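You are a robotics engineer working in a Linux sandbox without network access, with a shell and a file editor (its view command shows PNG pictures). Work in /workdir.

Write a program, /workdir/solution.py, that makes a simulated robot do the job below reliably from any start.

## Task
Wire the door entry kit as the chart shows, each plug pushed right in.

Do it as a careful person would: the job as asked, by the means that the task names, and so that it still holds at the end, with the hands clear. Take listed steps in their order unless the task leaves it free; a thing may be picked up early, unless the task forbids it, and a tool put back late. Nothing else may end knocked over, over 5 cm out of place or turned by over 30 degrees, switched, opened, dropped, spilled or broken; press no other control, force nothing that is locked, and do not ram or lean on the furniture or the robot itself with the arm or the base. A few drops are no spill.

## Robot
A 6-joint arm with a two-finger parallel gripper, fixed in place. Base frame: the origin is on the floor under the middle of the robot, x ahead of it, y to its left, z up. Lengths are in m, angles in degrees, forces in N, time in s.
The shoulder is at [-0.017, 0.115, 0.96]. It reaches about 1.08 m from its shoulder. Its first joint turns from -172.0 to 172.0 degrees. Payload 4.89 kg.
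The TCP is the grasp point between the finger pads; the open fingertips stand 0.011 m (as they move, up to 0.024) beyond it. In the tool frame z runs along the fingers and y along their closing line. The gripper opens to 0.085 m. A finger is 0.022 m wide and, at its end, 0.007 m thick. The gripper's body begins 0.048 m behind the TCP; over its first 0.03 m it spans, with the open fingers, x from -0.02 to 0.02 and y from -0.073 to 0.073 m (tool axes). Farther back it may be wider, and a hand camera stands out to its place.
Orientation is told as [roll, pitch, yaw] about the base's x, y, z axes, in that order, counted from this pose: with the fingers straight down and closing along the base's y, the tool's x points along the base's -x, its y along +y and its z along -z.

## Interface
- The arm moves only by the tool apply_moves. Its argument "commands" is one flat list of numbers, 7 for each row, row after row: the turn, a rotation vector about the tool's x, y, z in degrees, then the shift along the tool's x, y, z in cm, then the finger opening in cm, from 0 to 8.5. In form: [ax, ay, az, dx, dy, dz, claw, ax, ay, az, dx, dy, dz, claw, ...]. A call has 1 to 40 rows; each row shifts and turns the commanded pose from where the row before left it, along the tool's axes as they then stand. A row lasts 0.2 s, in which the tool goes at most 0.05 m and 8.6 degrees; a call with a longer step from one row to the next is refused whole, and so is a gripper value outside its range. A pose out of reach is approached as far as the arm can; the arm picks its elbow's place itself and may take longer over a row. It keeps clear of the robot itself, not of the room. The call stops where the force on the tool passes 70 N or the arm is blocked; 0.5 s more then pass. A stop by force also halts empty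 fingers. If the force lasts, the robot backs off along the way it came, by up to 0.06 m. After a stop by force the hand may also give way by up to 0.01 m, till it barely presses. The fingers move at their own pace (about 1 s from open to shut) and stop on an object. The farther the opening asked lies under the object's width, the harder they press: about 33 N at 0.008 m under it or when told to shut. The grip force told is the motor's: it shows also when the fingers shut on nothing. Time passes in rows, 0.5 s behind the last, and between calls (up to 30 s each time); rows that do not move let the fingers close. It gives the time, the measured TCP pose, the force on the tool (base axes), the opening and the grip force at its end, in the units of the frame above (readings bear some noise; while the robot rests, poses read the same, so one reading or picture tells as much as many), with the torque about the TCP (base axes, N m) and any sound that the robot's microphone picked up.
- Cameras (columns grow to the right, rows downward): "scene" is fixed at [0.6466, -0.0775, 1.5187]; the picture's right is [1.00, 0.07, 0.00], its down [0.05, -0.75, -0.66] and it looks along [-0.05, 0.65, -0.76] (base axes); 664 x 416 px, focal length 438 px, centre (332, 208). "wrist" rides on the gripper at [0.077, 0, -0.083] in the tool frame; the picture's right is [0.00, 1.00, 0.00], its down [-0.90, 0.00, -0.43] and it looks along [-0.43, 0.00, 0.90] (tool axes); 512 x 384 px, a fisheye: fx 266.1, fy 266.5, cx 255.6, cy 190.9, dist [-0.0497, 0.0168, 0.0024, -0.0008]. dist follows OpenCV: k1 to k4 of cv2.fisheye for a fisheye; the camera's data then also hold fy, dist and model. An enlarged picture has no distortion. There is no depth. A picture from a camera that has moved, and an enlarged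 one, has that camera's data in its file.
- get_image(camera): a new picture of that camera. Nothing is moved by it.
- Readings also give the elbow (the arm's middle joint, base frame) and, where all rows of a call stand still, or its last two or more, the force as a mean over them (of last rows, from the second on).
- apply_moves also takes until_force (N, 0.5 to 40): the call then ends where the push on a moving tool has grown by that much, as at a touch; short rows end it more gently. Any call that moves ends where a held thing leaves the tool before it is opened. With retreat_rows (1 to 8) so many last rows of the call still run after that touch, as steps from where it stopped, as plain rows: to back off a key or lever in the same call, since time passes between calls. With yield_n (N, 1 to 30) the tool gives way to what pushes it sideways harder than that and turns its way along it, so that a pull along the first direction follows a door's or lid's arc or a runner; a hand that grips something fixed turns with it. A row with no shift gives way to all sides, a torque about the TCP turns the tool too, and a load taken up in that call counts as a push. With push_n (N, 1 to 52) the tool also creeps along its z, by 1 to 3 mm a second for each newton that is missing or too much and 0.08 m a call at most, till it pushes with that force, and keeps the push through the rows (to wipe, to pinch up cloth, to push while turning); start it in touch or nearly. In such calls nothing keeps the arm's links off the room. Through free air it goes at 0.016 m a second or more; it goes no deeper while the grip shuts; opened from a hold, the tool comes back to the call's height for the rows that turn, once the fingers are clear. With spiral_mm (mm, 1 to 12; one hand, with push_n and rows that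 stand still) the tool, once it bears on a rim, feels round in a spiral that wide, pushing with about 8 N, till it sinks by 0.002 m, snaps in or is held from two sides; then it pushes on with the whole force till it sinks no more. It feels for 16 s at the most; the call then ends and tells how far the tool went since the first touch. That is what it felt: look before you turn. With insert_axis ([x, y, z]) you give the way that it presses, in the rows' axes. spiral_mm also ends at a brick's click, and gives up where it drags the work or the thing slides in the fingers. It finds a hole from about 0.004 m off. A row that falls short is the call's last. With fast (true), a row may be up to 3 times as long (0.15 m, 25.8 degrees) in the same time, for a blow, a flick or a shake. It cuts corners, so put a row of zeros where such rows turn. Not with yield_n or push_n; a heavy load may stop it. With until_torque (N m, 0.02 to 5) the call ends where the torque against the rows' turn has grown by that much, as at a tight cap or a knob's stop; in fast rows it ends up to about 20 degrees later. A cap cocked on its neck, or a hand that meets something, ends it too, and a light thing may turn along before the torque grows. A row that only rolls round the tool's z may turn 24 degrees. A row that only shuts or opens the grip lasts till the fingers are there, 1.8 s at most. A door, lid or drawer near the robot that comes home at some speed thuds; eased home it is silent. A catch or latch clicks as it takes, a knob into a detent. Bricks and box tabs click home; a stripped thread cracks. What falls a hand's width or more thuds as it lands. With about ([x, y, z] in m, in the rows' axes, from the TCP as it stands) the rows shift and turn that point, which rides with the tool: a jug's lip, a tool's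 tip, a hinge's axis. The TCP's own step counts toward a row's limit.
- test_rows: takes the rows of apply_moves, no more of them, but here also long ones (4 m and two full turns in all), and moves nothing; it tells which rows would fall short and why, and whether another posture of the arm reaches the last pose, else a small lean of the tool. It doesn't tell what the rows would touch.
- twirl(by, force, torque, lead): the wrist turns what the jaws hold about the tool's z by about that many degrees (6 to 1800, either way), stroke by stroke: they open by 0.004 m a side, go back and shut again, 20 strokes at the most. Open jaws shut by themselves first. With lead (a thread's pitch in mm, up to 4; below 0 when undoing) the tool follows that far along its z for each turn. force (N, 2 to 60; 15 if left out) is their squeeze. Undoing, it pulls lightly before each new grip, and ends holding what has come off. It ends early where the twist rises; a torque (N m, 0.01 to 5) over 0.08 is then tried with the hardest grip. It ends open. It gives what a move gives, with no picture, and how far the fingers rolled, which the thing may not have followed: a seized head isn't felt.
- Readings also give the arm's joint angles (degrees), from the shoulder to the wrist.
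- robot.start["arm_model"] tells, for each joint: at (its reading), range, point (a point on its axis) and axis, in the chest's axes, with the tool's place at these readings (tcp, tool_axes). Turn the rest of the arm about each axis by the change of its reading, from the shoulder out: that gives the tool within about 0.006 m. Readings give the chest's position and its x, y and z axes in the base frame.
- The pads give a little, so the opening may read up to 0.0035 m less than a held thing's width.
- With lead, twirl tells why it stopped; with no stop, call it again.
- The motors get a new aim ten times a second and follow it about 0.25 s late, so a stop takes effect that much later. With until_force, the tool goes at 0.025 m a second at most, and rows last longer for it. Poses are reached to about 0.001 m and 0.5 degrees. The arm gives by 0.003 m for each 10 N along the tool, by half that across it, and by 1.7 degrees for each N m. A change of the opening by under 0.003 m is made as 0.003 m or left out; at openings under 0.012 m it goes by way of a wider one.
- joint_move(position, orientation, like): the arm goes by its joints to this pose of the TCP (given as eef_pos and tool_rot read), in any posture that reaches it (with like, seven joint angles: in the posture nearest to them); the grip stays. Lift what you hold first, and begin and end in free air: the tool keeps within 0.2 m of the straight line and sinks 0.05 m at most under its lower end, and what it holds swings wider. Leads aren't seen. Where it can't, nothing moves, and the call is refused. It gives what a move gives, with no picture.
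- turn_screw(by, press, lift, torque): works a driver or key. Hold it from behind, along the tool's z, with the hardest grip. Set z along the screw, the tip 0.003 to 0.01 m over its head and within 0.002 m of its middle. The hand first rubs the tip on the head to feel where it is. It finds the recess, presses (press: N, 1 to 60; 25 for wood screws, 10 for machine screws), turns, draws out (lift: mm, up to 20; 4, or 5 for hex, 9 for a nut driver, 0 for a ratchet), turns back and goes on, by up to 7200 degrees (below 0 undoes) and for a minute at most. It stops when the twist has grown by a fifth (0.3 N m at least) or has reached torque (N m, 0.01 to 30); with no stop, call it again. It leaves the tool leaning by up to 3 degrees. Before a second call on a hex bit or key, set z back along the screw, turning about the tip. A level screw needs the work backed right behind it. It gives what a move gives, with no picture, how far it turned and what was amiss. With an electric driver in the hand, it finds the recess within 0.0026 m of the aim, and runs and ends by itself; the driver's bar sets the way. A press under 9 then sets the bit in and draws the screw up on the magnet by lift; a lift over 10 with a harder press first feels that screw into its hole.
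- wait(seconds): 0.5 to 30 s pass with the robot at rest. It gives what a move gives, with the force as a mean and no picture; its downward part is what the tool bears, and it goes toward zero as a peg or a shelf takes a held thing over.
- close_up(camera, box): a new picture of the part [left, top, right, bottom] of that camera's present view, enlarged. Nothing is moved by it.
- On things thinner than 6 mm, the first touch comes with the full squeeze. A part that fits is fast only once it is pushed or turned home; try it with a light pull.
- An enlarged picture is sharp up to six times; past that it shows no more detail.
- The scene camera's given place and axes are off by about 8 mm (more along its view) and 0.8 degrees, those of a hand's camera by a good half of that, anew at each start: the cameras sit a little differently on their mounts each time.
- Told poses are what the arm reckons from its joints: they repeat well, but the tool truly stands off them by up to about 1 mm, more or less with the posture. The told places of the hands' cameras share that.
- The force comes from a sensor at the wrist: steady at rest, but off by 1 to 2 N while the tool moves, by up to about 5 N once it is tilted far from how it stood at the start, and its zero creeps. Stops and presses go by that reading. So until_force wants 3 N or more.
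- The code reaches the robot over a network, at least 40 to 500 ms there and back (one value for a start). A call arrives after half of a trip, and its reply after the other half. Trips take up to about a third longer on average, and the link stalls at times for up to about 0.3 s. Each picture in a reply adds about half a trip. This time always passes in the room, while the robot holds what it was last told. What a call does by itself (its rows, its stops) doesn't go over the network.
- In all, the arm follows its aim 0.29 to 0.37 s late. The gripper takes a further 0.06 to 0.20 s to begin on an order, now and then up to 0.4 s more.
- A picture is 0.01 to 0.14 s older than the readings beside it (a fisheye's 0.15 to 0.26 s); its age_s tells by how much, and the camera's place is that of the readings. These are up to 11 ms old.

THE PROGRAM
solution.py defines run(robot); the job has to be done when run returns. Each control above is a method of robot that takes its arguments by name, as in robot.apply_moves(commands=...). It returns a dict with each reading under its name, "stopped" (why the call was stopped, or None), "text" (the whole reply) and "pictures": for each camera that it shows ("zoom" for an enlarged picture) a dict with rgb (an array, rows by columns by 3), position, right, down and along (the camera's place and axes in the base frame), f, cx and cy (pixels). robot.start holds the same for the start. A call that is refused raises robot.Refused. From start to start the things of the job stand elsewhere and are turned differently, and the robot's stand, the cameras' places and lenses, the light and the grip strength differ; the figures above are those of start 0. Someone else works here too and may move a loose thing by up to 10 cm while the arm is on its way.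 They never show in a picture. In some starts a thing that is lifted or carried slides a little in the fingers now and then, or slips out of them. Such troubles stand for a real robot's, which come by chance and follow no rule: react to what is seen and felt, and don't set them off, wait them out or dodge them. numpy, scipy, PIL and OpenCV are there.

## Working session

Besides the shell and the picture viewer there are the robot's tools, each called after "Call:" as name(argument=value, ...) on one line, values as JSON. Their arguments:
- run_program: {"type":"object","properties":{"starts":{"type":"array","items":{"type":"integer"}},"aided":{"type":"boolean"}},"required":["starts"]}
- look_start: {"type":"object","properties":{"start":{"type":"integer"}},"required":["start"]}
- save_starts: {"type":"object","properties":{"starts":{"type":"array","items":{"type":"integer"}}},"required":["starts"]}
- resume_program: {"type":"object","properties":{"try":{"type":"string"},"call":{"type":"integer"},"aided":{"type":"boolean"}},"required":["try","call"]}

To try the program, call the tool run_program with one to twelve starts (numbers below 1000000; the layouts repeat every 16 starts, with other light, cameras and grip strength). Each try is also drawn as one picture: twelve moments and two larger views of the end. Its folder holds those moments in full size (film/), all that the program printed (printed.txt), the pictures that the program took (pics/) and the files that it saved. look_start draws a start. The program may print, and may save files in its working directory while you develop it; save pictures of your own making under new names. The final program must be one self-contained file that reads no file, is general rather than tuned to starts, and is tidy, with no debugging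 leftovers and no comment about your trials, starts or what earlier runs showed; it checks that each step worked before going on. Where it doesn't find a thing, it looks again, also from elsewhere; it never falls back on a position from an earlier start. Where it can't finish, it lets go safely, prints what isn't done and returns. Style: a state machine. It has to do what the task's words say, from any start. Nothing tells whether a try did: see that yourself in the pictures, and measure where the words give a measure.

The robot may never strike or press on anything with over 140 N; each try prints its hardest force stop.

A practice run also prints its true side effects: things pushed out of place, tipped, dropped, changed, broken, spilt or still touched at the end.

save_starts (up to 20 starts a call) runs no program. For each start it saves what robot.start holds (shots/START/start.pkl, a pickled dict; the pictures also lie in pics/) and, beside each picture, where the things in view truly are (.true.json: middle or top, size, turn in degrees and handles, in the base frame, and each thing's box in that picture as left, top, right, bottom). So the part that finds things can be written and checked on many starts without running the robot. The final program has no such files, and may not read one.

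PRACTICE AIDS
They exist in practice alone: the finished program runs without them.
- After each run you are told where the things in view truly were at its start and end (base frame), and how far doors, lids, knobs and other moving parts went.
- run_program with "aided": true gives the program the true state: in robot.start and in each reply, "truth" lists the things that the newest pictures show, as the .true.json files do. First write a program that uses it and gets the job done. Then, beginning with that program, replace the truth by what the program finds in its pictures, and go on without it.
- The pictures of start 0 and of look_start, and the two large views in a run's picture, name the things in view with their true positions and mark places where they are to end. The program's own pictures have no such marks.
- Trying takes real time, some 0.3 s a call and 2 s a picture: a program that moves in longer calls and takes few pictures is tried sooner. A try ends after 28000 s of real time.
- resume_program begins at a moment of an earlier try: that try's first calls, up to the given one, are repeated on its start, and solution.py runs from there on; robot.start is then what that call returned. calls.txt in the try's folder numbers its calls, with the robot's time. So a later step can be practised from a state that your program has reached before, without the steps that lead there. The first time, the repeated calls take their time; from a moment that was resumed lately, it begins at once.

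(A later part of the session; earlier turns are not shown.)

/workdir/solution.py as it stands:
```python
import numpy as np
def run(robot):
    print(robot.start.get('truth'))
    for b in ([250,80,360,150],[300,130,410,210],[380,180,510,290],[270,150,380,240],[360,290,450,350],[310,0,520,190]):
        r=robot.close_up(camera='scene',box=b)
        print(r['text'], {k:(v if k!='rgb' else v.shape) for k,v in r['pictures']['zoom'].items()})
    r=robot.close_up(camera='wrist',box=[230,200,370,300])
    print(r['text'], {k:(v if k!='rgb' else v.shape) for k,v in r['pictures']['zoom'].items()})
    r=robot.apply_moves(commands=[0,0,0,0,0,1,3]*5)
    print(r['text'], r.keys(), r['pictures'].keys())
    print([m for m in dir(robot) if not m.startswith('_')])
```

View /tmp/m.png

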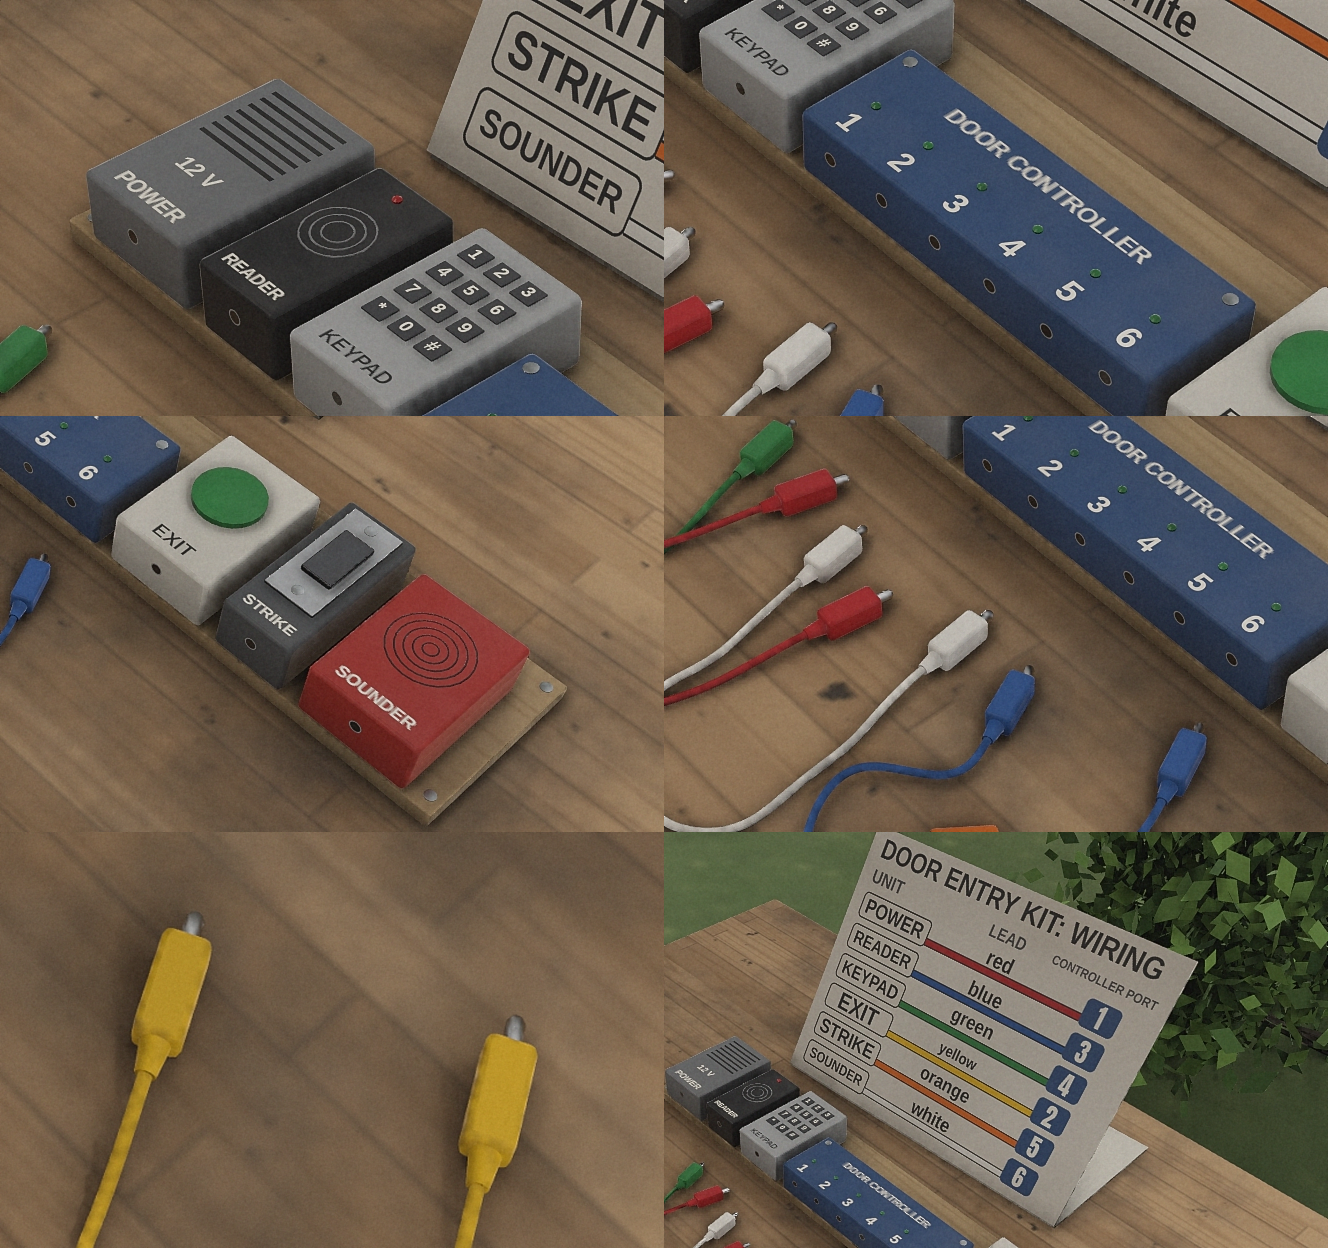

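```bash
mkdir -p /workdir/dev; cd /workdir; cat > dev/u.py <<'E'
import json,glob,numpy as np,cv2
from PIL import Image
def load(f):
    d=json.load(open(f[:-4]+'.json'))
    d={k:(np.array(v) if isinstance(v,list) else v) for k,v in d.items()}
    d['rgb']=np.array(Image.open(f).convert('RGB'))
    return d
def ray(p,u,v):
    d=p['right']*(u-p['cx'])/p['f']+p['down']*(v-p['cy'])/p['f']+p['along']
    return d/np.linalg.norm(d)
def onz(p,u,v,z):
    d=ray(p,u,v); return p['position']+d*(z-p['position'][2])/d[2]
def mont(ims,n=3,out='/tmp/m.png',s=1):
    ims=[Image.open(i).convert('RGB') if isinstance(i,str) else Image.fromarray(i) for i in ims]
    ims=[i.resize((int(i.width*s),int(i.height*s)),Image.LANCZOS) if s!=1 else i for i in ims]
    w=max(i.width for i in ims);h=max(i.height for i in ims)
    im=Image.new('RGB',(w*min(n,len(ims)),h*((len(ims)+n-1)//n)))
    for k,i in enumerate(ims): im.paste(i,((k%n)*w,(k//n)*h))
    im.save(out)
E
python3 -c "
from dev.u import *
P=[load(f'runs/002_start0/pics/00{i}_zoom.png') for i in (1,2,3)]
pts=[(0,133,236),(0,234,317),(0,337,398),(1,166,159),(1,217,199),(1,270,242),(1,325,285),(1,382,331),(1,441,378),(2,156,153),(2,250,228),(2,355,311)]
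X=np.array([onz(P[i],u,v,0.765) for i,u,v in pts]);print(X.round(4));print(np.linalg.norm(np.diff(X,axis=0),axis=1));d=X[-1]-X[0];print(np.degrees(np.arctan2(d[1],d[0])), X[3:9].mean(0))
"
cat > dev/base.py <<'E'
import time
import numpy as np, cv2
from scipy.spatial.transform import Rotation as Rot
R0=np.diag([-1.,1,-1])
def rot_of(rpy): return Rot.from_euler('xyz',rpy,degrees=True).as_matrix()@R0
def tool(yaw,lean=0,roll=0):
    return (Rot.from_euler('z',yaw,degrees=True)*Rot.from_euler('y',-lean,degrees=True)*Rot.from_euler('x',roll,degrees=True)).as_matrix()@R0
class Arm:
    def __init__(s,robot):
        s.robot=robot; s.take(robot.start); s.claw=min(8.5,robot.start['gripper_width']*100)
    def take(s,r):
        s.r=r; s.p=np.array(r['eef_pos']); s.R=rot_of(r['tool_rot'])
        return r
    def go(s,p,R=None,claw=None,step=0.04,hold=0,log=None,**kw):
        R=s.R if R is None else R
        if claw is not None: s.claw=claw
        p=np.array(p,float)
        rv=Rot.from_matrix(s.R.T@R).as_rotvec()
        n=int(max(1,np.ceil(np.linalg.norm(p-s.p)/step),np.ceil(np.degrees(np.linalg.norm(rv))/8)))
        rows=[]
        for i in range(n):
            Ri=s.R@Rot.from_rotvec(rv*i/n).as_matrix()
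            rows+= [*np.degrees(rv/n),*(Ri.T@(p-s.p)/n*100),s.claw]
        rows+=[0,0,0,0,0,0,s.claw]*hold
        t=time.time()
        r=s.take(s.robot.apply_moves(commands=[float(x) for x in rows],**kw))
        print(log or 'go',r['clock'],'n',n,'err',((s.p-p)*1000).round(1),np.degrees(Rot.from_matrix(R.T@s.R).as_rotvec()).round(1),'F',r['ft_force'],'w',r['gripper_width'],r['gripper_force'],r['stopped'],'rt %.1f'%(time.time()-t))
        return r
E
cat dev/base.py > solution.py; cat >> solution.py <<'E'
def run(robot):
    a=Arm(robot)
    C=np.array([0.664,0.682,0.765]); yaw=45.
    n=np.array([np.cos(np.radians(yaw)),np.sin(np.radians(yaw)),0]); t=np.array([n[1],-n[0],0]); z=np.array([0,0,1.])
    for u,v,h,dy,lean in [(0,-.1,.15,0,0),(-.2,-.08,.05,0,20),(-.1,-.08,.05,0,20),(0,-.08,.05,0,20),(.1,-.08,.05,0,20),(.2,-.08,.05,0,20),(.25,-.06,.08,35,0),(.05,-.06,.08,35,0),(-.15,-.06,.08,35,0),(-.25,-.06,.08,-35,0),(-.05,-.06,.08,-35,0),(.15,-.06,.08,-35,0)]:
        a.go(C+t*u+n*v+z*h,tool(yaw+dy,lean),hold=2)
        robot.get_image(camera='wrist')
        r=robot.close_up(camera='wrist',box=[106,20,406,320])
    print(r)
E
```

```text
[[0.4106 0.8859 0.765 ]
 [0.4654 0.8311 0.765 ]
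 [0.5177 0.7797 0.765 ]
 [0.5666 0.7315 0.765 ]
 [0.5931 0.7055 0.765 ]
 [0.6199 0.6784 0.765 ]
 [0.6466 0.6523 0.765 ]
 [0.6733 0.6254 0.765 ]
 [0.7    0.5988 0.765 ]
 [0.7502 0.5494 0.765 ]
 [0.8017 0.498  0.765 ]
 [0.8551 0.4454 0.765 ]]
[0.07748081 0.07329142 0.06871108 0.03715946 0.03803801 0.03733462
 0.03799883 0.03765419 0.07043792 0.07278082 0.07486891]
-44.7404949435488 [0.63325439 0.66531366 0.765     ]
```

```bash
cd /workdir; sed -i 's/C=np.array(\[0.664,0.682,0.765\])/C=np.array([0.633,0.665,0.765])/' solution.py
```

```text
(no output)
```

Call:
run_program(starts=[0])

```text
start 0: the program ran to its end; ended at 27 s after 36 calls; force stops 0; side effects: none; picture: runs/003_start0/film.png
truly, at the start (base frame, m): red lead middle [0.415, 0.615, 0.744]; red plug middle [0.489, 0.715, 0.747], turned -57.0 degrees; red plug middle [0.523, 0.629, 0.747], turned -52.0 degrees; blue lead middle [0.584, 0.486, 0.746]; blue plug middle [0.608, 0.575, 0.747], turned -21.0 degrees; blue plug middle [0.692, 0.543, 0.747], turned -21.0 degrees; green lead middle [0.37, 0.687, 0.744]; green plug middle [0.391, 0.807, 0.747], turned -29.0 degrees; green plug middle [0.463, 0.748, 0.747], turned -29.0 degrees; yellow lead middle [0.738, 0.216, 0.743]; yellow plug middle [0.726, 0.332, 0.747], turned -17.0 degrees; yellow plug middle [0.812, 0.306, 0.747], turned -17.0 degrees; orange lead middle [0.494, 0.425, 0.742]; orange plug middle [0.592, 0.487, 0.747], turned -81.0 degrees; orange plug middle [0.606, 0.398, 0.747], turned -81.0 degrees; white lead middle [0.481, 0.555, 0.744]
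truly, at the end (base frame, m): red lead middle [0.415, 0.615, 0.744]; red plug middle [0.489, 0.715, 0.747], turned -57.0 degrees; red plug middle [0.523, 0.629, 0.747], turned -52.0 degrees; blue lead middle [0.584, 0.486, 0.746]; blue plug middle [0.608, 0.575, 0.747], turned -21.0 degrees; blue plug middle [0.692, 0.543, 0.747], turned -21.0 degrees; green plug middle [0.391, 0.807, 0.747], turned -29.0 degrees; yellow lead middle [0.738, 0.216, 0.743]; yellow plug middle [0.726, 0.332, 0.747], turned -17.0 degrees; yellow plug middle [0.812, 0.306, 0.747], turned -17.0 degrees; orange lead middle [0.494, 0.425, 0.742]; orange plug middle [0.592, 0.487, 0.747], turned -81.0 degrees; orange plug middle [0.606, 0.398, 0.747], turned -81.0 degrees; white lead middle [0.481, 0.555, 0.744]; white plug middle [0.509, 0.67, 0.747], turned -35.0 degrees; white plug middle [0.579, 0.614, 0.747], turned -37.0 degrees
-0.2, 0.4] w 0.0853 0.0 None rt 1.0
go 4.9 n 6 err [-0.3 -0.1  1.1] [-0.1 -0.   0.2] F [-0.7, -0.6, 0.0] w 0.0853 0.0 None rt 0.9
go 6.8 n 3 err [ 0.5 -0.3  0.4] [ 0.2  0.3 -0. ] F [-0.5, -0.4, -0.5] w 0.0853 0.1 None rt 0.7
go 8.6 n 3 err [-0.2 -0.  -0.1] [-0.1 -0.   0.1] F [-1.1, -0.2, -0.3] w 0.0853 0.1 None rt 0.6
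go 10.5 n 3 err [ 0.5  0.8 -0.4] [-0.1  0.   0. ] F [-1.3, 0.1, -0.1] w 0.0853 0.0 None rt 0.7
go 12.3 n 3 err [-0.1 -0.   0.3] [ 0.1 -0.4 -0.2] F [-0.7, 0.3, 0.1] w 0.0853 0.0 None rt 0.6
go 14.8 n 6 err [ 0.   0.1 -0.3] [-0.2  0.2 -0.1] F [-1.2, -0.1, -0.3] w 0.0853 0.0 None rt 0.9
go 17.1 n 5 err [0.6 0.5 0.2] [-0.1 -0.2 -0. ] F [0.0, -0.6, -0.2] w 0.0853 0.0 None rt 0.8
go 19.5 n 6 err [-0.2 -0.  -0.3] [ 0.1 -0.1  0. ] F [-0.4, -0.7, -0.1] w 0.0853 0.0 None rt 0.9
go 22.6 n 9 err [ 0.3  0.1 -1.4] [ 0.5 -0.2  0.2] F [0.0, 0.0, 0.3] w 0.0853 0.1 None rt 1.1
go 24.8 n 5 err [ 0.3  0.4 -0.7] [-0.2  0.4  0.1] F [-0.7, 0.1, 0.5] w 0.0853 0.0 None rt 0.8
go 27.3 n 6 err [0.3 0.3 0.2] [-0.2 -0.1 -0. ] F [-1.1, -0.1, -0.2] w 0.0853 0.0 None rt 0.9
{'stopped': None, 'text': '1.21 times; it has an f, cx and cy of its own', '1.21 times; it has an f, cx and cy of its own': '', 'pictures': {'zoom': {'position': array([0.6207, 0.5043, 0.9286]), 'right': array([-0.1732,  0.9849,  0.0053]), 'down': array([0.8886, 0.154 , 0.4321]), 'along': array([ 0.4247,  0.0796, -0.9018]), 'f': 321.9, 'cx': 254.9, 'cy': 301.7, 'age_s': 0.194, 'rgb': array([[[117,  95,  71],
        [117,  95,  71],
        [117,  95,  71],
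        ...,
        [127, 104,  77],
        [127, 103,  77],
        [125, 102,  75]],

       [[117,  96,  71],
        [118,  96,  71],
        [118,  96,  71],
        ...,
        [126, 103,  77],
        [125, 102,  76],
        [125, 102,  75]],

       [[116,  94,  70],
        [118,  95,  71],
        [120,  97,  72],
        ...,
        [125, 102,  76],
        [124, 102,  75],
        [125, 102,  76]],

       ...,

       [[ 31,  29,  27],
        [ 30,  29,  27],
        [ 30,  29,  27],
        ...,
        [ 33,  32,  29],
        [ 33,  32,  29],
        [ 34,  33,  30]],

       [[ 30,  28,  27],
        [ 29,  28,  26],
        [ 29,  28,  26],
        ...,
        [ 34,  32,  29],
        [ 33,  31,  29],
        [ 33,  31,  28]],

       [[ 30,  28,  27],
        [ 29,  28,  26],
        [ 29,  27,  26],
        ...,
        [ 33,  32,  29],
        [ 33,  32,  29],
        [ 32,  31,  29]]], shape=(512, 512, 3), dtype=uint8)}}}
```

```bash
cd /workdir; d=$(ls -d runs/* | tail -1); echo $d; grep '^go' $d/printed.txt; tail -c 900 $d/printed.txt; grep -o "^{'stopped.\{300\}" $d/printed.txt; python3 -c "
from dev.u import *
fs=sorted(glob.glob('$d/pics/*zoom.png'));ws=sorted(glob.glob('$d/pics/*wrist.png'))
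mont([ws[1],ws[4],fs[0],fs[1],fs[3],fs[7]])
"
```

```text
runs/003_start0
go 2.5 n 7 err [ 0.   0.  -1.2] [ 0.1 -0.  -0.1] F [-0.3, -0.2, 0.4] w 0.0853 0.0 None rt 1.0
go 4.9 n 6 err [-0.3 -0.1  1.1] [-0.1 -0.   0.2] F [-0.7, -0.6, 0.0] w 0.0853 0.0 None rt 0.9
go 6.8 n 3 err [ 0.5 -0.3  0.4] [ 0.2  0.3 -0. ] F [-0.5, -0.4, -0.5] w 0.0853 0.1 None rt 0.7
go 8.6 n 3 err [-0.2 -0.  -0.1] [-0.1 -0.   0.1] F [-1.1, -0.2, -0.3] w 0.0853 0.1 None rt 0.6
go 10.5 n 3 err [ 0.5  0.8 -0.4] [-0.1  0.   0. ] F [-1.3, 0.1, -0.1] w 0.0853 0.0 None rt 0.7
go 12.3 n 3 err [-0.1 -0.   0.3] [ 0.1 -0.4 -0.2] F [-0.7, 0.3, 0.1] w 0.0853 0.0 None rt 0.6
go 14.8 n 6 err [ 0.   0.1 -0.3] [-0.2  0.2 -0.1] F [-1.2, -0.1, -0.3] w 0.0853 0.0 None rt 0.9
go 17.1 n 5 err [0.6 0.5 0.2] [-0.1 -0.2 -0. ] F [0.0, -0.6, -0.2] w 0.0853 0.0 None rt 0.8
go 19.5 n 6 err [-0.2 -0.  -0.3] [ 0.1 -0.1  0. ] F [-0.4, -0.7, -0.1] w 0.0853 0.0 None rt 0.9
go 22.6 n 9 err [ 0.3  0.1 -1.4] [ 0.5 -0.2  0.2] F [0.0, 0.0, 0.3] w 0.0853 0.1 None rt 1.1
go 24.8 n 5 err [ 0.3  0.4 -0.7] [-0.2  0.4  0.1] F [-0.7, 0.1, 0.5] w 0.0853 0.0 None rt 0.8
go 27.3 n 6 err [0.3 0.3 0.2] [-0.2 -0.1 -0. ] F [-1.1, -0.1, -0.2] w 0.0853 0.0 None rt 0.9
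      [125, 102,  75]],

       [[117,  96,  71],
        [118,  96,  71],
        [118,  96,  71],
        ...,
        [126, 103,  77],
        [125, 102,  76],
        [125, 102,  75]],

       [[116,  94,  70],
        [118,  95,  71],
        [120,  97,  72],
        ...,
        [125, 102,  76],
        [124, 102,  75],
        [125, 102,  76]],

       ...,

       [[ 31,  29,  27],
        [ 30,  29,  27],
        [ 30,  29,  27],
        ...,
        [ 33,  32,  29],
        [ 33,  32,  29],
        [ 34,  33,  30]],

       [[ 30,  28,  27],
        [ 29,  28,  26],
        [ 29,  28,  26],
        ...,
        [ 34,  32,  29],
        [ 33,  31,  29],
        [ 33,  31,  28]],

       [[ 30,  28,  27],
        [ 29,  28,  26],
        [ 29,  27,  26],
        ...,
        [ 33,  32,  29],
        [ 33,  32,  29],
        [ 32,  31,  29]]], shape=(512, 512, 3), dtype=uint8)}}}
{'stopped': None, 'text': '1.21 times; it has an f, cx and cy of its own', '1.21 times; it has an f, cx and cy of its own': '', 'pictures': {'zoom': {'position': array([0.6207, 0.5043, 0.9286]), 'right': array([-0.1732,  0.9849,  0.0053]), 'down': array([0.8886, 0.154 , 0.4321]), 'along': array([ 0.4247,  0.
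```

View /tmp/m.png

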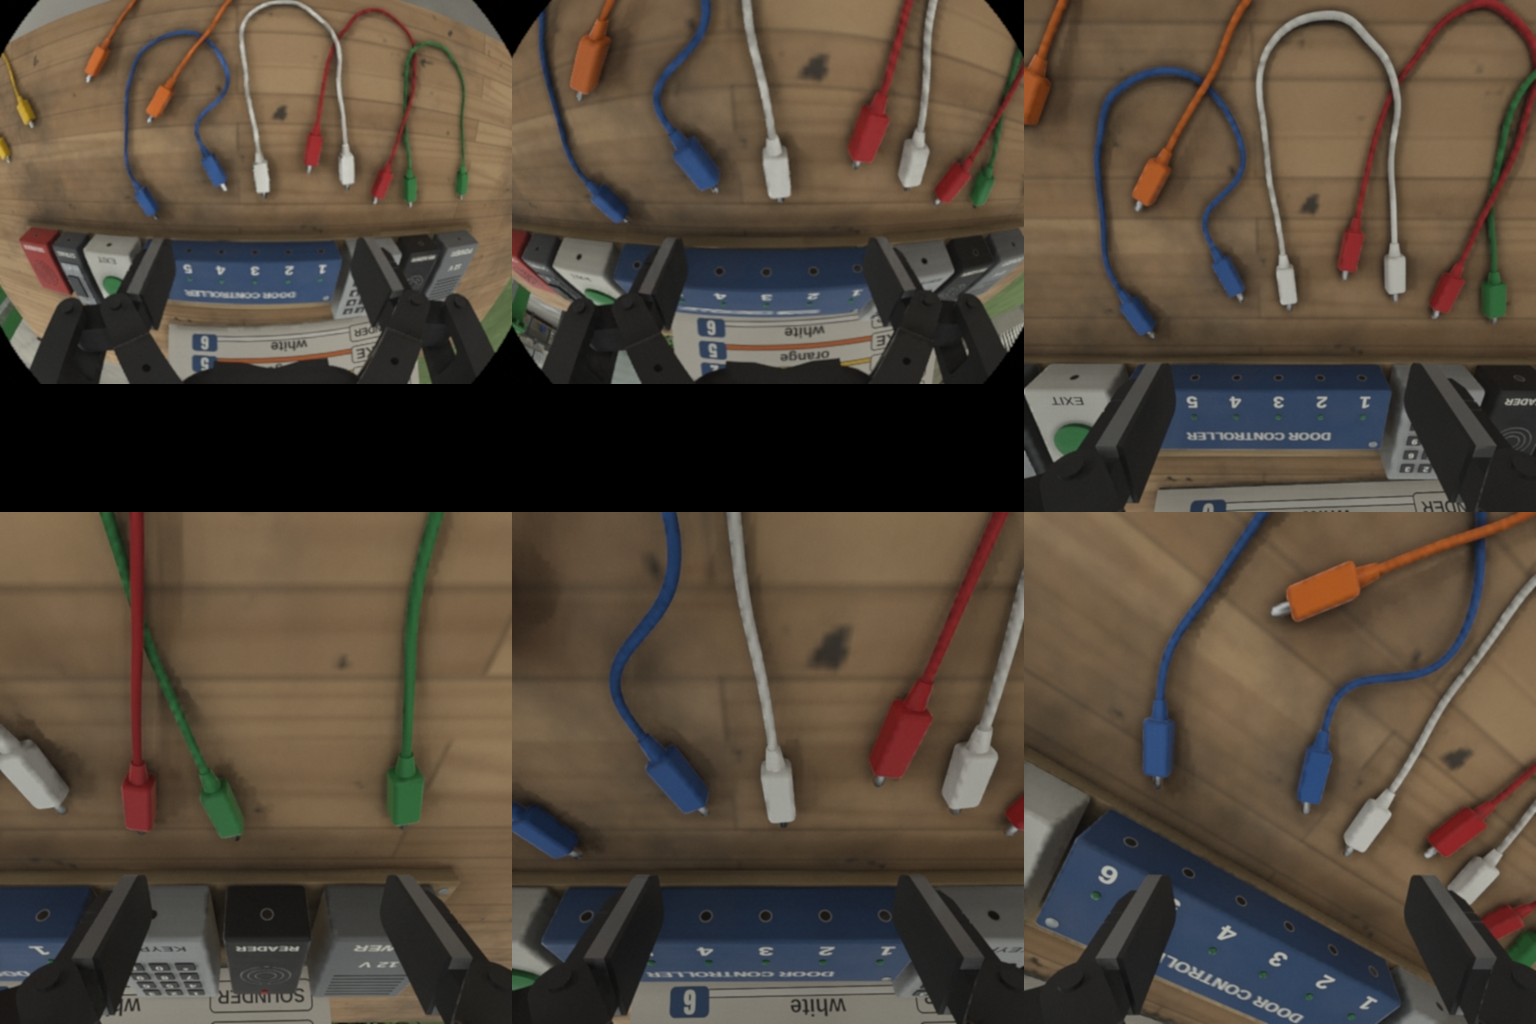

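```bash
cd /workdir; cat >> dev/u.py <<'E'
from scipy.spatial.transform import Rotation as Rot
def corrected(p,c):
    M=np.array([p['right'],p['down'],p['along']]).T
    q=dict(p); q['position']=p['position']+M@c[:3]
    M=M@Rot.from_rotvec(c[3:6]).as_matrix()
    q['right'],q['down'],q['along']=M.T
    if len(c)>6:
        q['f']=p['f']*(1+c[6])
        if 'fy' in p: q['fy']=p['fy']*(1+c[6])
    return q
def proj(p,X):
    d=(np.asarray(X)-p['position'])@np.array([p['right'],p['down'],p['along']]).T
    if 'dist' in p:
        r=np.hypot(d[...,0],d[...,1])+1e-12; th=np.arctan2(r,d[...,2]); k=p['dist']
        s=th*(1+k[0]*th**2+k[1]*th**4+k[2]*th**6+k[3]*th**8)/r
        return np.stack([p['cx']+p['f']*s*d[...,0],p['cy']+p['fy']*s*d[...,1]],-1)
    return np.stack([p['cx']+p['f']*d[...,0]/d[...,2],p['cy']+p['f']*d[...,1]/d[...,2]],-1)
def warp(p,o,a,b,na,nb):
    A,B=np.meshgrid(np.arange(-na,na+1),np.arange(-nb,nb+1))
    uv=proj(p,o+A[...,None]*a+B[...,None]*b).astype(np.float32)
    return cv2.remap(p['rgb'],uv[...,0],uv[...,1],cv2.INTER_CUBIC)
E
cat > dev/ba0.py <<'E'
from dev.u import *
from scipy.optimize import least_squares
import sys
d='runs/003_start0'
P=[load(f) for f in sorted(glob.glob(d+'/pics/*%s.png'%sys.argv[1]))][-12:]
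yaw=np.radians(45.3);n=np.array([np.cos(yaw),np.sin(yaw),0]);t=np.array([n[1],-n[0],0]);z=np.array([0,0,1.])
C=np.array([0.633,0.665,0.765])
U=np.array([-.313,-.236,-.163,-.095,-.057,-.019,.019,.057,.095,.165,.238,.312])
X=C+U[:,None]*t; c=np.zeros(7)
s=0.00025
yy,xx=np.mgrid[-16:17,-16:17];rr=np.hypot(xx,yy)*s
disc=(rr<.0024)*1.;ring=((rr>.003)&(rr<.0039))*1.
T=(ring/ring.sum()-disc/disc.sum()).astype(np.float32)
for it,win in enumerate([50,16,8]):
    obs=[];pat=[]
    for i,p in enumerate(P):
        q=corrected(p,c)
        for k in range(12):
            uv=proj(q,X[k])
            if not(10<uv[0]<500 and 10<uv[1]<p['rgb'].shape[0]-10) or np.linalg.norm(X[k]-q['position'])>.25: continue
            w=warp(q,X[k],t*s,-z*s,win+16,win+16)
            g=w.astype(np.float32).mean(2)
            m=cv2.matchTemplate(g,T,cv2.TM_CCOEFF_NORMED,mask=(rr<.0039).astype(np.float32))
            _,v,_,l=cv2.minMaxLoc(np.nan_to_num(m))
            if v>.7:
                obs.append((i,k,proj(q,X[k]+t*s*(l[0]-win)-z*s*(l[1]-win)),v)); pat.append(w)
    def res(x):
        Q=[corrected(p,x[:7]) for p in P];XX=x[7:].reshape(12,3)
        return np.concatenate([proj(Q[i],XX[k])-uv for i,k,uv,v in obs]+[x[:3]/.005*.3,x[3:6]/.008*.3,[x[6]/.01*.3],(XX-X).ravel()*3])
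    r=least_squares(res,np.r_[c,X.ravel()],loss='soft_l1',f_scale=.5,x_scale=.001)
    c=r.x[:7];X=r.x[7:].reshape(12,3);e=r.fun[:2*len(obs)]
    print(len(obs),np.median(abs(e)),np.percentile(abs(e),90),(c*1000).round(1))
sd=np.sqrt(np.diag(np.linalg.inv(r.jac.T@r.jac)))*.3;print((sd[:10]*1000).round(2))
C=X[3:9].mean(0);tt=np.linalg.svd(X-X.mean(0))[2][0];tt*=np.sign(tt@t);tt[2]=0;nn=np.cross(z,tt)
print(C,np.degrees(np.arctan2(nn[1],nn[0])));print((np.c_[(X-C)@tt,(X-C)@nn,X[:,2]]*1000).round(1).T,np.bincount([o[1] for o in obs]))
mont(pat,14,s=1.5)
E
python3 -m dev.ba0 wrist;python3 -m dev.ba0 zoom
```

```text
11 0.05100935959453068 0.15201547364780205 [-3.8  0.6 -0.2  4.6 -0.6 -2.1  0.5]
15 0.06347353749542606 0.23978980591100482 [-4.4  0.6  0.3  4.1  0.7 -3.6  2.1]
15 0.0661876084727453 0.2736365785550504 [-4.6  0.3  0.   3.   1.4 -4.3  2.4]
[  1.     0.86   1.74   3.79   4.69   1.51   6.81 100.   100.   100.  ]
[0.63497386 0.66328926 0.7666454 ] 45.303673513355804
[[-3.156e+02 -2.386e+02 -1.656e+02 -9.760e+01 -5.960e+01 -2.280e+01
   1.640e+01  5.440e+01  1.092e+02  1.770e+02  2.468e+02  3.190e+02]
 [-2.000e-01 -2.000e-01 -2.000e-01 -2.000e-01 -2.000e-01  2.000e-01
  -2.000e-01 -2.000e-01  5.000e-01 -0.000e+00 -2.000e-01 -4.000e-01]
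 [ 7.650e+02  7.650e+02  7.650e+02  7.650e+02  7.650e+02  7.662e+02
   7.650e+02  7.650e+02  7.737e+02  7.739e+02  7.739e+02  7.741e+02]] [0 0 0 0 0 1 0 0 4 4 4 2]
10 0.0642513748789213 0.43315077377280914 [-3.3  1.  -4.5 13.6  0.9 -2.1  3.7]
12 0.07378156242415912 0.2362467373052368 [-4.6 -0.5  1.   4.1 -0.8 -1.3  2.8]
12 0.04054123112356933 0.19974021271780196 [-5.1 -0.4  1.3  3.7  1.4 -1.   1.8]
[  1.12   0.98   1.83   4.49   5.19   1.6    9.17 100.   100.   100.  ]
[0.63510151 0.66307139 0.76626274] 45.28984429119222
[[-3.158e+02 -2.388e+02 -1.658e+02 -9.780e+01 -5.980e+01 -2.180e+01
   1.610e+01  5.410e+01  1.092e+02  1.771e+02  2.471e+02  3.190e+02]
 [-2.000e-01 -1.000e-01 -1.000e-01 -1.000e-01 -1.000e-01 -1.000e-01
  -1.000e-01 -1.000e-01  6.000e-01  1.000e-01 -0.000e+00 -7.000e-01]
 [ 7.650e+02  7.650e+02  7.650e+02  7.650e+02  7.650e+02  7.650e+02
   7.650e+02  7.650e+02  7.726e+02  7.729e+02  7.726e+02  7.728e+02]] [0 0 0 0 0 0 0 0 4 3 3 2]
```

View /tmp/m.png

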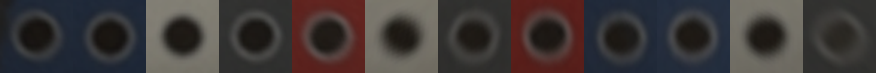

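```bash
cd /workdir; sed -i 's/C=np.array(\[0.633,0.665,0.765\])/C=np.array([0.635,0.663,0.773])+t*.012;np.set_printoptions(suppress=True,linewidth=150)/; s/X=C+U\[:,None\]\*t; c=np.zeros(7)/X=C+U[:,None]*t*.985; c=np.zeros(7);c[0]=-.004/; s/rr<.0024/rr<.0028/; s/(rr>.003)&(rr<.0039)/(rr>.0033)\&(rr<.0042)/; s/mask=(rr<.0039)/mask=(rr<.0042)/' dev/ba0.py; python3 -m dev.ba0 wrist;python3 -m dev.ba0 zoom
```

```text
46 0.12856905912437355 0.31163928305756206 [-4.9  0.3  0.7  2.8  2.2 -1.2  1.2]
46 0.1393595941520971 0.2933420752766239 [-5.1  0.4  1.1  2.9  3.1 -1.3 -1.7]
47 0.11809504059957021 0.3059619595381207 [-4.8  0.3  1.2  3.2  2.1 -1.4 -1.1]
[ 0.29  0.41  1.03  1.73  1.38  0.62  3.82 41.26 43.52 80.03]
[0.64951501 0.65038673 0.7734853 ] 45.440666273274125
[[-316.5 -239.6 -156.2  -90.1  -54.1  -18.    18.    54.1   90.1  157.8  227.7  299.7]
 [  -5.4   -0.7    1.3    0.6    0.6    0.3    0.    -0.8   -0.7   -1.5   -2.1   -2.4]
 [ 769.3  773.   773.6  773.7  773.4  773.3  773.5  773.7  773.4  773.8  773.6  773.6]] [1 0 4 5 6 5 7 4 4 4 5 2]
39 0.12551336703332083 0.6396284970695449 [ -5.   -0.8   3.5  -0.2   1.3   0.2 -10.5]
36 0.10647672565787047 0.2838179729188766 [-5.3 -0.4  1.1  2.1  2.8 -1.6  0.7]
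37 0.10561187358479174 0.3409184071416604 [-5.5  0.3  0.4  4.7  3.7 -1.4  3.4]
[  0.36   0.64   1.71   3.21   1.6    0.68   8.99 100.   100.   100.  ]
[0.64954819 0.65017712 0.77439336] 45.16774144726735
[[-315.7 -226.  -156.3  -90.2  -53.1  -18.2   17.8   53.9   89.8  157.6  227.7  299.7]
 [  -1.8    0.4    0.5    0.5   -0.4    0.1    0.1   -0.3    0.    -0.5   -0.5   -0.6]
 [ 773.   773.9  773.5  773.5  779.5  773.4  773.3  773.6  773.2  773.7  773.3  773.3]] [0 3 4 5 0 3 5 4 4 3 4 2]
```

```bash
cd /workdir; cat dev/base.py > solution.py; cat >> solution.py <<'E'
def run(robot):
    import sys
    sys.stdout=open('log.txt','w',buffering=1)
    a=Arm(robot)
    C=np.array([0.6495,0.6503,0.7735]); yaw=45.
    n=np.array([np.cos(np.radians(yaw)),np.sin(np.radians(yaw)),0]); t=np.array([n[1],-n[0],0]); z=np.array([0,0,1.])
    sc=robot.start['pictures']['scene']
    def look():
        robot.close_up(camera='wrist',box=[176,160,336,320])
        d=np.array([sc['right'],sc['down'],sc['along']])@(a.p-sc['position']);u,v=sc['cx']+sc['f']*d[0]/d[2],sc['cy']+sc['f']*d[1]/d[2]
        r=robot.close_up(camera='scene',box=[int(u-55),int(v-35),int(u+55),int(v+35)])
        print([(x['centre'],x['yaw'],x['tilt'],round((np.array(x['centre'])-C)@n,4)) for x in r['truth'] if x['name']=='yellow plug'])
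    for k,(P,y,u) in enumerate([((0.726,0.332),73,.1577),(None,None,-.054)]):
        if P is None:
            r=robot.get_image(camera='scene')
            x=[x for x in r['truth'] if x['name']=='yellow plug' and x['centre'][2]<.76][0]
            P=x['centre'][:2];y=x['yaw']+90
        R=tool(y)
        a.go([*P,.83],R,claw=3.0,hold=1)
        look()
        a.go([*P,.7655],R,step=.02,hold=1)
        look()
        a.go(a.p,R,claw=0,hold=1)
        look()
        a.go([*P,.83],R,step=.02,hold=1)
        R=tool(yaw)
        S=C+t*u+z*.0185
        a.go(S-n*.05+z*.04,R,step=.02,hold=1)
        a.go(S-n*.035,R,step=.02,hold=1)
        a.go(S-n*.035,R,step=.02,hold=1)
        look()
        if k==0:
            for v in np.arange(-.031,-.004,.002):
                r=a.go(S+n*v,R,hold=2,log='push %.3f'%v)
                print(r['moment'],[x for x in r['text'].split('\n') if 'sound' in x or 'click' in x])
                if np.linalg.norm(r['ft_force'])>50: break
        else:
            r=a.take(robot.apply_moves(commands=[0,0,0,0,0,0,0]*3,push_n=45,spiral_mm=4,insert_axis=[-1,0,0]))
            print(r['text'],(a.p-S)@n)
        look()
        a.go(a.p,R,claw=2.4,hold=2)
        a.go(a.p+z*.05,R,hold=1)
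        look()
        a.go(a.p+z*.1-n*.2,R,hold=1)
    robot.get_image(camera='scene')
E
```

```text
(no output)
```

Call:
run_program(starts=[0], aided=true)

```text
start 0: the program ran to its end; ended at 63 s after 60 calls; force stops 0; side effects: none; picture: runs/004_start0/film.png
truly, at the start (base frame, m): red lead middle [0.415, 0.615, 0.744]; red plug middle [0.489, 0.715, 0.747], turned -57.0 degrees; red plug middle [0.523, 0.629, 0.747], turned -52.0 degrees; blue lead middle [0.584, 0.486, 0.746]; blue plug middle [0.608, 0.575, 0.747], turned -21.0 degrees; blue plug middle [0.692, 0.543, 0.747], turned -21.0 degrees; green lead middle [0.37, 0.687, 0.744]; green plug middle [0.391, 0.807, 0.747], turned -29.0 degrees; green plug middle [0.463, 0.748, 0.747], turned -29.0 degrees; yellow lead middle [0.738, 0.216, 0.743]; yellow plug middle [0.726, 0.332, 0.747], turned -17.0 degrees; yellow plug middle [0.812, 0.306, 0.747], turned -17.0 degrees; orange lead middle [0.494, 0.425, 0.742]; orange plug middle [0.592, 0.487, 0.747], turned -81.0 degrees; orange plug middle [0.606, 0.398, 0.747], turned -81.0 degrees; white lead middle [0.481, 0.555, 0.744]
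truly, at the end (base frame, m): red lead middle [0.415, 0.615, 0.744]; red plug middle [0.489, 0.715, 0.747], turned -57.0 degrees; red plug middle [0.523, 0.629, 0.747], turned -52.0 degrees; blue lead middle [0.584, 0.487, 0.746]; blue plug middle [0.608, 0.575, 0.747], turned -21.0 degrees; blue plug middle [0.692, 0.544, 0.747], turned -22.0 degrees; green lead middle [0.37, 0.687, 0.744]; green plug middle [0.391, 0.807, 0.747], turned -29.0 degrees; green plug middle [0.463, 0.748, 0.747], turned -29.0 degrees; yellow lead middle [0.618, 0.536, 0.768]; yellow plug middle [0.751, 0.527, 0.774], turned -45.0 degrees; yellow plug middle [0.601, 0.677, 0.774], turned -45.0 degrees; orange lead middle [0.494, 0.425, 0.742]; orange plug middle [0.592, 0.491, 0.748], turned -78.0 degrees; orange plug middle [0.602, 0.414, 0.747], turned -68.0 degrees; white lead middle [0.481, 0.555, 0.744]
```

```bash
cd /workdir; d=$(ls -d runs/* | tail -1); ls $d; cat $d/log.txt; python3 -c "
from dev.u import *
fs=sorted(glob.glob('$d/pics/*zoom.png'))
mont(fs[:12],4,s=.6)
"
```

```text
calls.txt
film
film.png
log.txt
pics
printed.txt
solution.py
go 2.9 n 10 err [ 0.7 -0.7 -0.1] [-0.   0.3  0.1] F [-0.9, -0.6, 0.1] w 0.0303 0.1 None rt 1.1
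[([0.726, 0.332, 0.747], -17.0, 90, np.float64(-0.171)), ([0.812, 0.306, 0.747], -17.0, 90, np.float64(-0.1286))]
go 4.7 n 4 err [-0.3  0.3 -0.3] [ 0.1 -0.3  0.1] F [-0.7, -0.2, 0.6] w 0.0303 0.0 None rt 0.7
[([0.726, 0.332, 0.747], -17.0, 90, np.float64(-0.171)), ([0.812, 0.306, 0.747], -17.0, 90, np.float64(-0.1286))]
go 6.0 n 1 err [0.2 0.2 0.4] [-0.1  0.2 -0.3] F [-0.7, -0.1, 0.3] w 0.0139 32.5 None rt 0.7
[([0.726, 0.332, 0.747], -17.0, 90, np.float64(-0.171)), ([0.812, 0.306, 0.747], -17.0, 90, np.float64(-0.1286))]
go 7.8 n 4 err [-0.6 -0.8  0.2] [-0.   0.1  0.2] F [-0.3, 0.1, -0.3] w 0.0139 32.8 None rt 1.9
go 10.7 n 9 err [-0.4  1.1 -0.1] [-0.  -0.2 -0.1] F [-0.9, -0.8, -0.4] w 0.0139 33.3 None rt 3.6
go 12.2 n 3 err [ 0.5 -0.3  0.1] [ 0.  -0.3  0.1] F [-0.7, -0.3, 0.6] w 0.0139 32.8 None rt 1.8
go 13.2 n 1 err [-0.5 -0.1  0.4] [-0.   0.5  0.1] F [-0.2, -0.3, 0.3] w 0.0139 33.4 None rt 1.0
[([0.736, 0.513, 0.773], -45.0, 92, np.float64(-0.0359)), ([0.814, 0.316, 0.747], -92.0, 90, np.float64(-0.1201))]
push -0.031 14.7 n 1 err [-0.4  0.1 -0.3] [-0.  -0.3 -0.4] F [-0.6, -0.7, -0.1] w 0.0139 32.5 None rt 1.3
[0.09, -0.09, 0.0] []
push -0.029 15.9 n 1 err [ 0.3  0.2 -0.2] [ 0.  -0.3  0.1] F [-0.5, -0.5, -0.3] w 0.0139 33.0 None rt 1.1
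[0.07, -0.07, 0.01] []
push -0.027 17.2 n 1 err [-0.  -0.1 -0.2] [-0.   0.4  0.1] F [-1.2, -0.2, -0.1] w 0.0139 32.8 None rt 1.0
[0.01, -0.16, 0.01] []
push -0.025 18.5 n 1 err [-0.3  0.4  0. ] [-0.3  0.1  0.1] F [-0.8, -0.7, -0.1] w 0.0139 32.9 None rt 1.2
[0.09, -0.13, 0.01] []
push -0.023 19.8 n 1 err [-0.1 -0.8 -0.3] [ 0.  -0.1  0.1] F [-1.8, -2.6, -2.8] w 0.0139 32.7 None rt 1.1
[-0.01, -0.03, -0.02] []
push -0.021 21.0 n 1 err [ 0.1 -0.7  0. ] [ 0.1  0.2 -0.3] F [-3.4, -6.1, -1.5] w 0.0139 32.9 None rt 1.2
[-0.08, -0.04, -0.04] []
push -0.019 22.3 n 1 err [-0.8 -1.3  0.1] [0.5 0.4 0.3] F [-6.6, -8.2, -1.2] w 0.0139 33.2 None rt 1.0
[-0.1, 0.0, -0.01] []
push -0.017 23.6 n 1 err [-0.3 -1.1  0.1] [-0.   0.4  0.1] F [-6.2, -12.4, -0.9] w 0.0139 32.9 None rt 1.3
[-0.19, 0.04, -0.07] []
push -0.015 24.8 n 1 err [-0.1 -0.8 -0.1] [-0.1 -0.2 -0. ] F [-6.4, -13.7, -0.9] w 0.0139 32.7 None rt 1.1
[-0.37, 0.2, -0.04] []
push -0.013 26.1 n 1 err [-1.4 -2.   0.1] [ 0.2  0.4 -0.1] F [-12.4, -20.8, 1.1] w 0.0139 32.8 None rt 1.1
[-0.41, 0.17, -0.16] []
push -0.011 27.4 n 1 err [-1.9 -2.7  0.9] [ 0.1  0.7 -0. ] F [-19.5, -29.2, 2.8] w 0.0139 33.1 None rt 1.1
[-0.53, 0.31, 0.0] []
push -0.009 28.6 n 1 err [-0.6 -1.4  0.5] [-0.1  0.2  0.1] F [-24.8, -34.8, 4.8] w 0.0139 33.2 None rt 1.3
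[-0.47, 0.24, 0.06] []
push -0.007 29.9 n 1 err [-2.  -2.8  0.5] [-0.1  0.2  0. ] F [-34.7, -43.8, 8.4] w 0.0139 33.1 None rt 1.1
[-0.61, 0.29, -0.14] []
[([0.751, 0.527, 0.774], -45.0, 90, np.float64(-0.0154)), ([0.814, 0.317, 0.747], -97.0, 90, np.float64(-0.1194))]
go 32.6 n 1 err [ 1.  -1.2 -0.8] [ 0.1  0.1 -0. ] F [-28.9, -43.8, 6.6] w 0.0241 0.1 None rt 2.0
go 33.9 n 2 err [ 5.2 13.3  0.8] [-0.4 -2.3 -0.5] F [-0.4, -0.3, 0.4] w 0.0241 0.0 None rt 0.7
[([0.751, 0.527, 0.774], -45.0, 90, np.float64(-0.0154)), ([0.814, 0.317, 0.747], -97.0, 90, np.float64(-0.1194))]
go 36.1 n 6 err [-0.7  0.1 -1.3] [-0.1 -0.3  0.3] F [-0.2, -0.3, 0.1] w 0.0241 0.0 None rt 0.8
go 38.5 n 7 err [-0.1 -0.3  0.1] [-0.1  0.1 -0.2] F [-1.0, -0.1, 0.7] w 0.0299 0.0 None rt 0.9
[([0.751, 0.527, 0.774], -45.0, 90, np.float64(-0.0154)), ([0.814, 0.317, 0.747], -97.0, 90, np.float64(-0.1194))]
go 40.3 n 4 err [ 0.2 -0.3 -0.5] [0.5 0.  0.2] F [-0.6, 0.1, 0.5] w 0.0299 0.0 None rt 0.7
[([0.751, 0.527, 0.774], -45.0, 90, np.float64(-0.0154)), ([0.814, 0.317, 0.747], -97.0, 90, np.float64(-0.1194))]
go 41.6 n 1 err [-0.3  1.2  0. ] [-0.1  0.1  0.2] F [-0.4, 0.1, 0.8] w 0.0139 32.9 None rt 0.7
[([0.751, 0.527, 0.774], -45.0, 90, np.float64(-0.0154)), ([0.814, 0.318, 0.747], -97.0, 90, np.float64(-0.1187))]
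go 43.5 n 4 err [-0.3 -0.1  0.8] [-0.1  0.  -0.3] F [-0.6, -0.3, -0.6] w 0.0139 33.0 None rt 2.0
go 48.5 n 21 err [ 0.  -0.8 -1.4] [ 0.  -0.2  0. ] F [0.3, -0.3, 0.0] w 0.0139 32.7 None rt 8.5
go 50.0 n 3 err [0.6 0.1 0.3] [-0.  -0.3  0. ] F [-0.2, -0.4, 0.4] w 0.0139 32.4 None rt 1.9
go 51.1 n 1 err [-0.4 -0.1 -0.1] [ 0.1  0.5 -0. ] F [-0.2, 0.1, 0.2] w 0.0139 32.6 None rt 1.1
[([0.751, 0.527, 0.774], -45.0, 90, np.float64(-0.0154)), ([0.586, 0.663, 0.774], -45.0, 92, np.float64(-0.0359))]
clock: 57.1
eef_pos: [0.6042, 0.681, 0.792]
tool_rot: [-0.8, 8.2, 44.8]
ft_force: [-5.7, -6.8, 3.2]
mean force: [-8.72, -9.24, 1.99]
moment: [-0.03, -0.12, 0.05]
gripper_width: 0.0139
gripper_force: 32.9
joint angles: [42.8, 73.5, 0.0, 21.7, 87.0, 91.1, -2.0]
elbow: [0.3542, 0.282, 1.081]
joints allow a turn about the tool's z of: [170.0, -170.0]
the tool went since the first touch: [0.0085, 0.0087, 0.0005]
chest position: [-0.0001, -0.0001, 0.9599]
chest axes: [[1.0, -0.0001, 0.0002], [0.0001, 1.0, 0.0002], [-0.0002, -0.0002, 1.0]]
heard: snap
stopped in row 3: it sank and bears again, or is held from two sides; the commanded pose is now the measured one -0.010323759005323556
[([0.751, 0.527, 0.774], -45.0, 90, np.float64(-0.0154)), ([0.601, 0.677, 0.774], -45.0, 89, np.float64(-0.0154))]
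go 59.1 n 2 err [ 0.3 -0.8 -1.9] [0.1 0.  0. ] F [-1.9, -5.1, -0.1] w 0.0235 0.2 None rt 1.3
go 60.4 n 2 err [-0.3  1.1  0.5] [-0.3 -0.2 -0. ] F [-0.4, -0.5, -0.4] w 0.0241 0.1 None rt 0.6
[([0.751, 0.527, 0.774], -45.0, 90, np.float64(-0.0154)), ([0.601, 0.677, 0.774], -45.0, 90, np.float64(-0.0154))]
go 62.7 n 6 err [0.3 0.1 0.3] [ 0.1 -0.2  0. ] F [-0.7, 0.1, 0.2] w 0.0241 0.1 None rt 0.8
```

View /tmp/m.png

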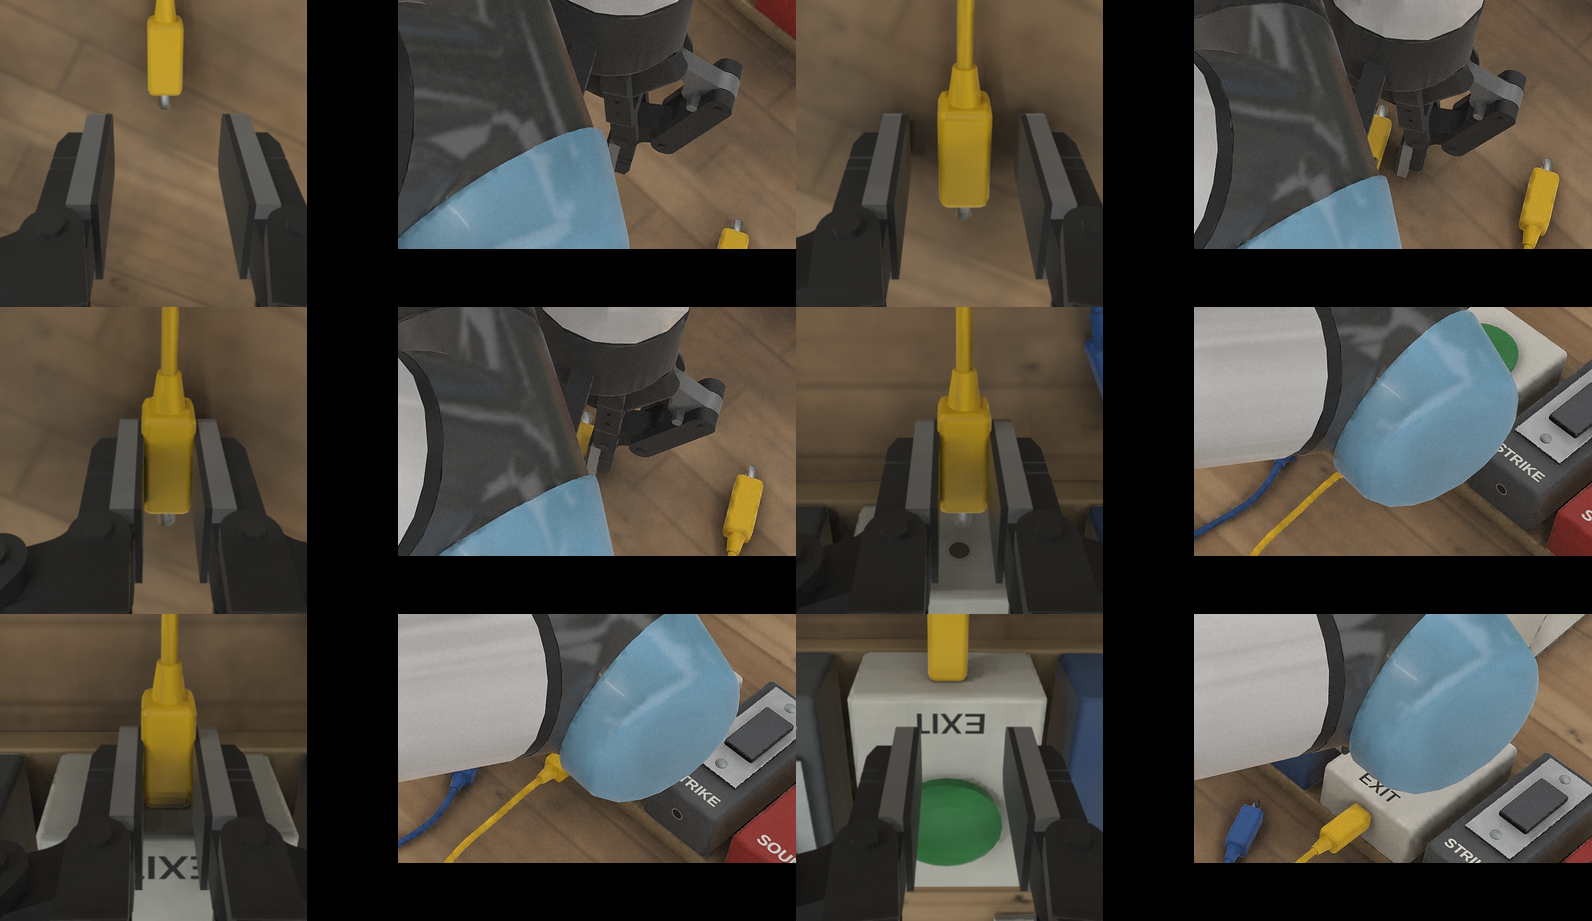

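```bash
cd /workdir; d=$(ls -d runs/* | tail -1); python3 -c "
from PIL import Image
i=Image.open('$d/film.png');print(i.size)"; ls $d/film
```

```text
(1280, 1000)
00_0s.png
01_6s.png
02_12s.png
03_22s.png
04_27s.png
05_33s.png
06_36s.png
07_42s.png
08_49s.png
09_63s.png
10_63s.png
11_63s.png
```

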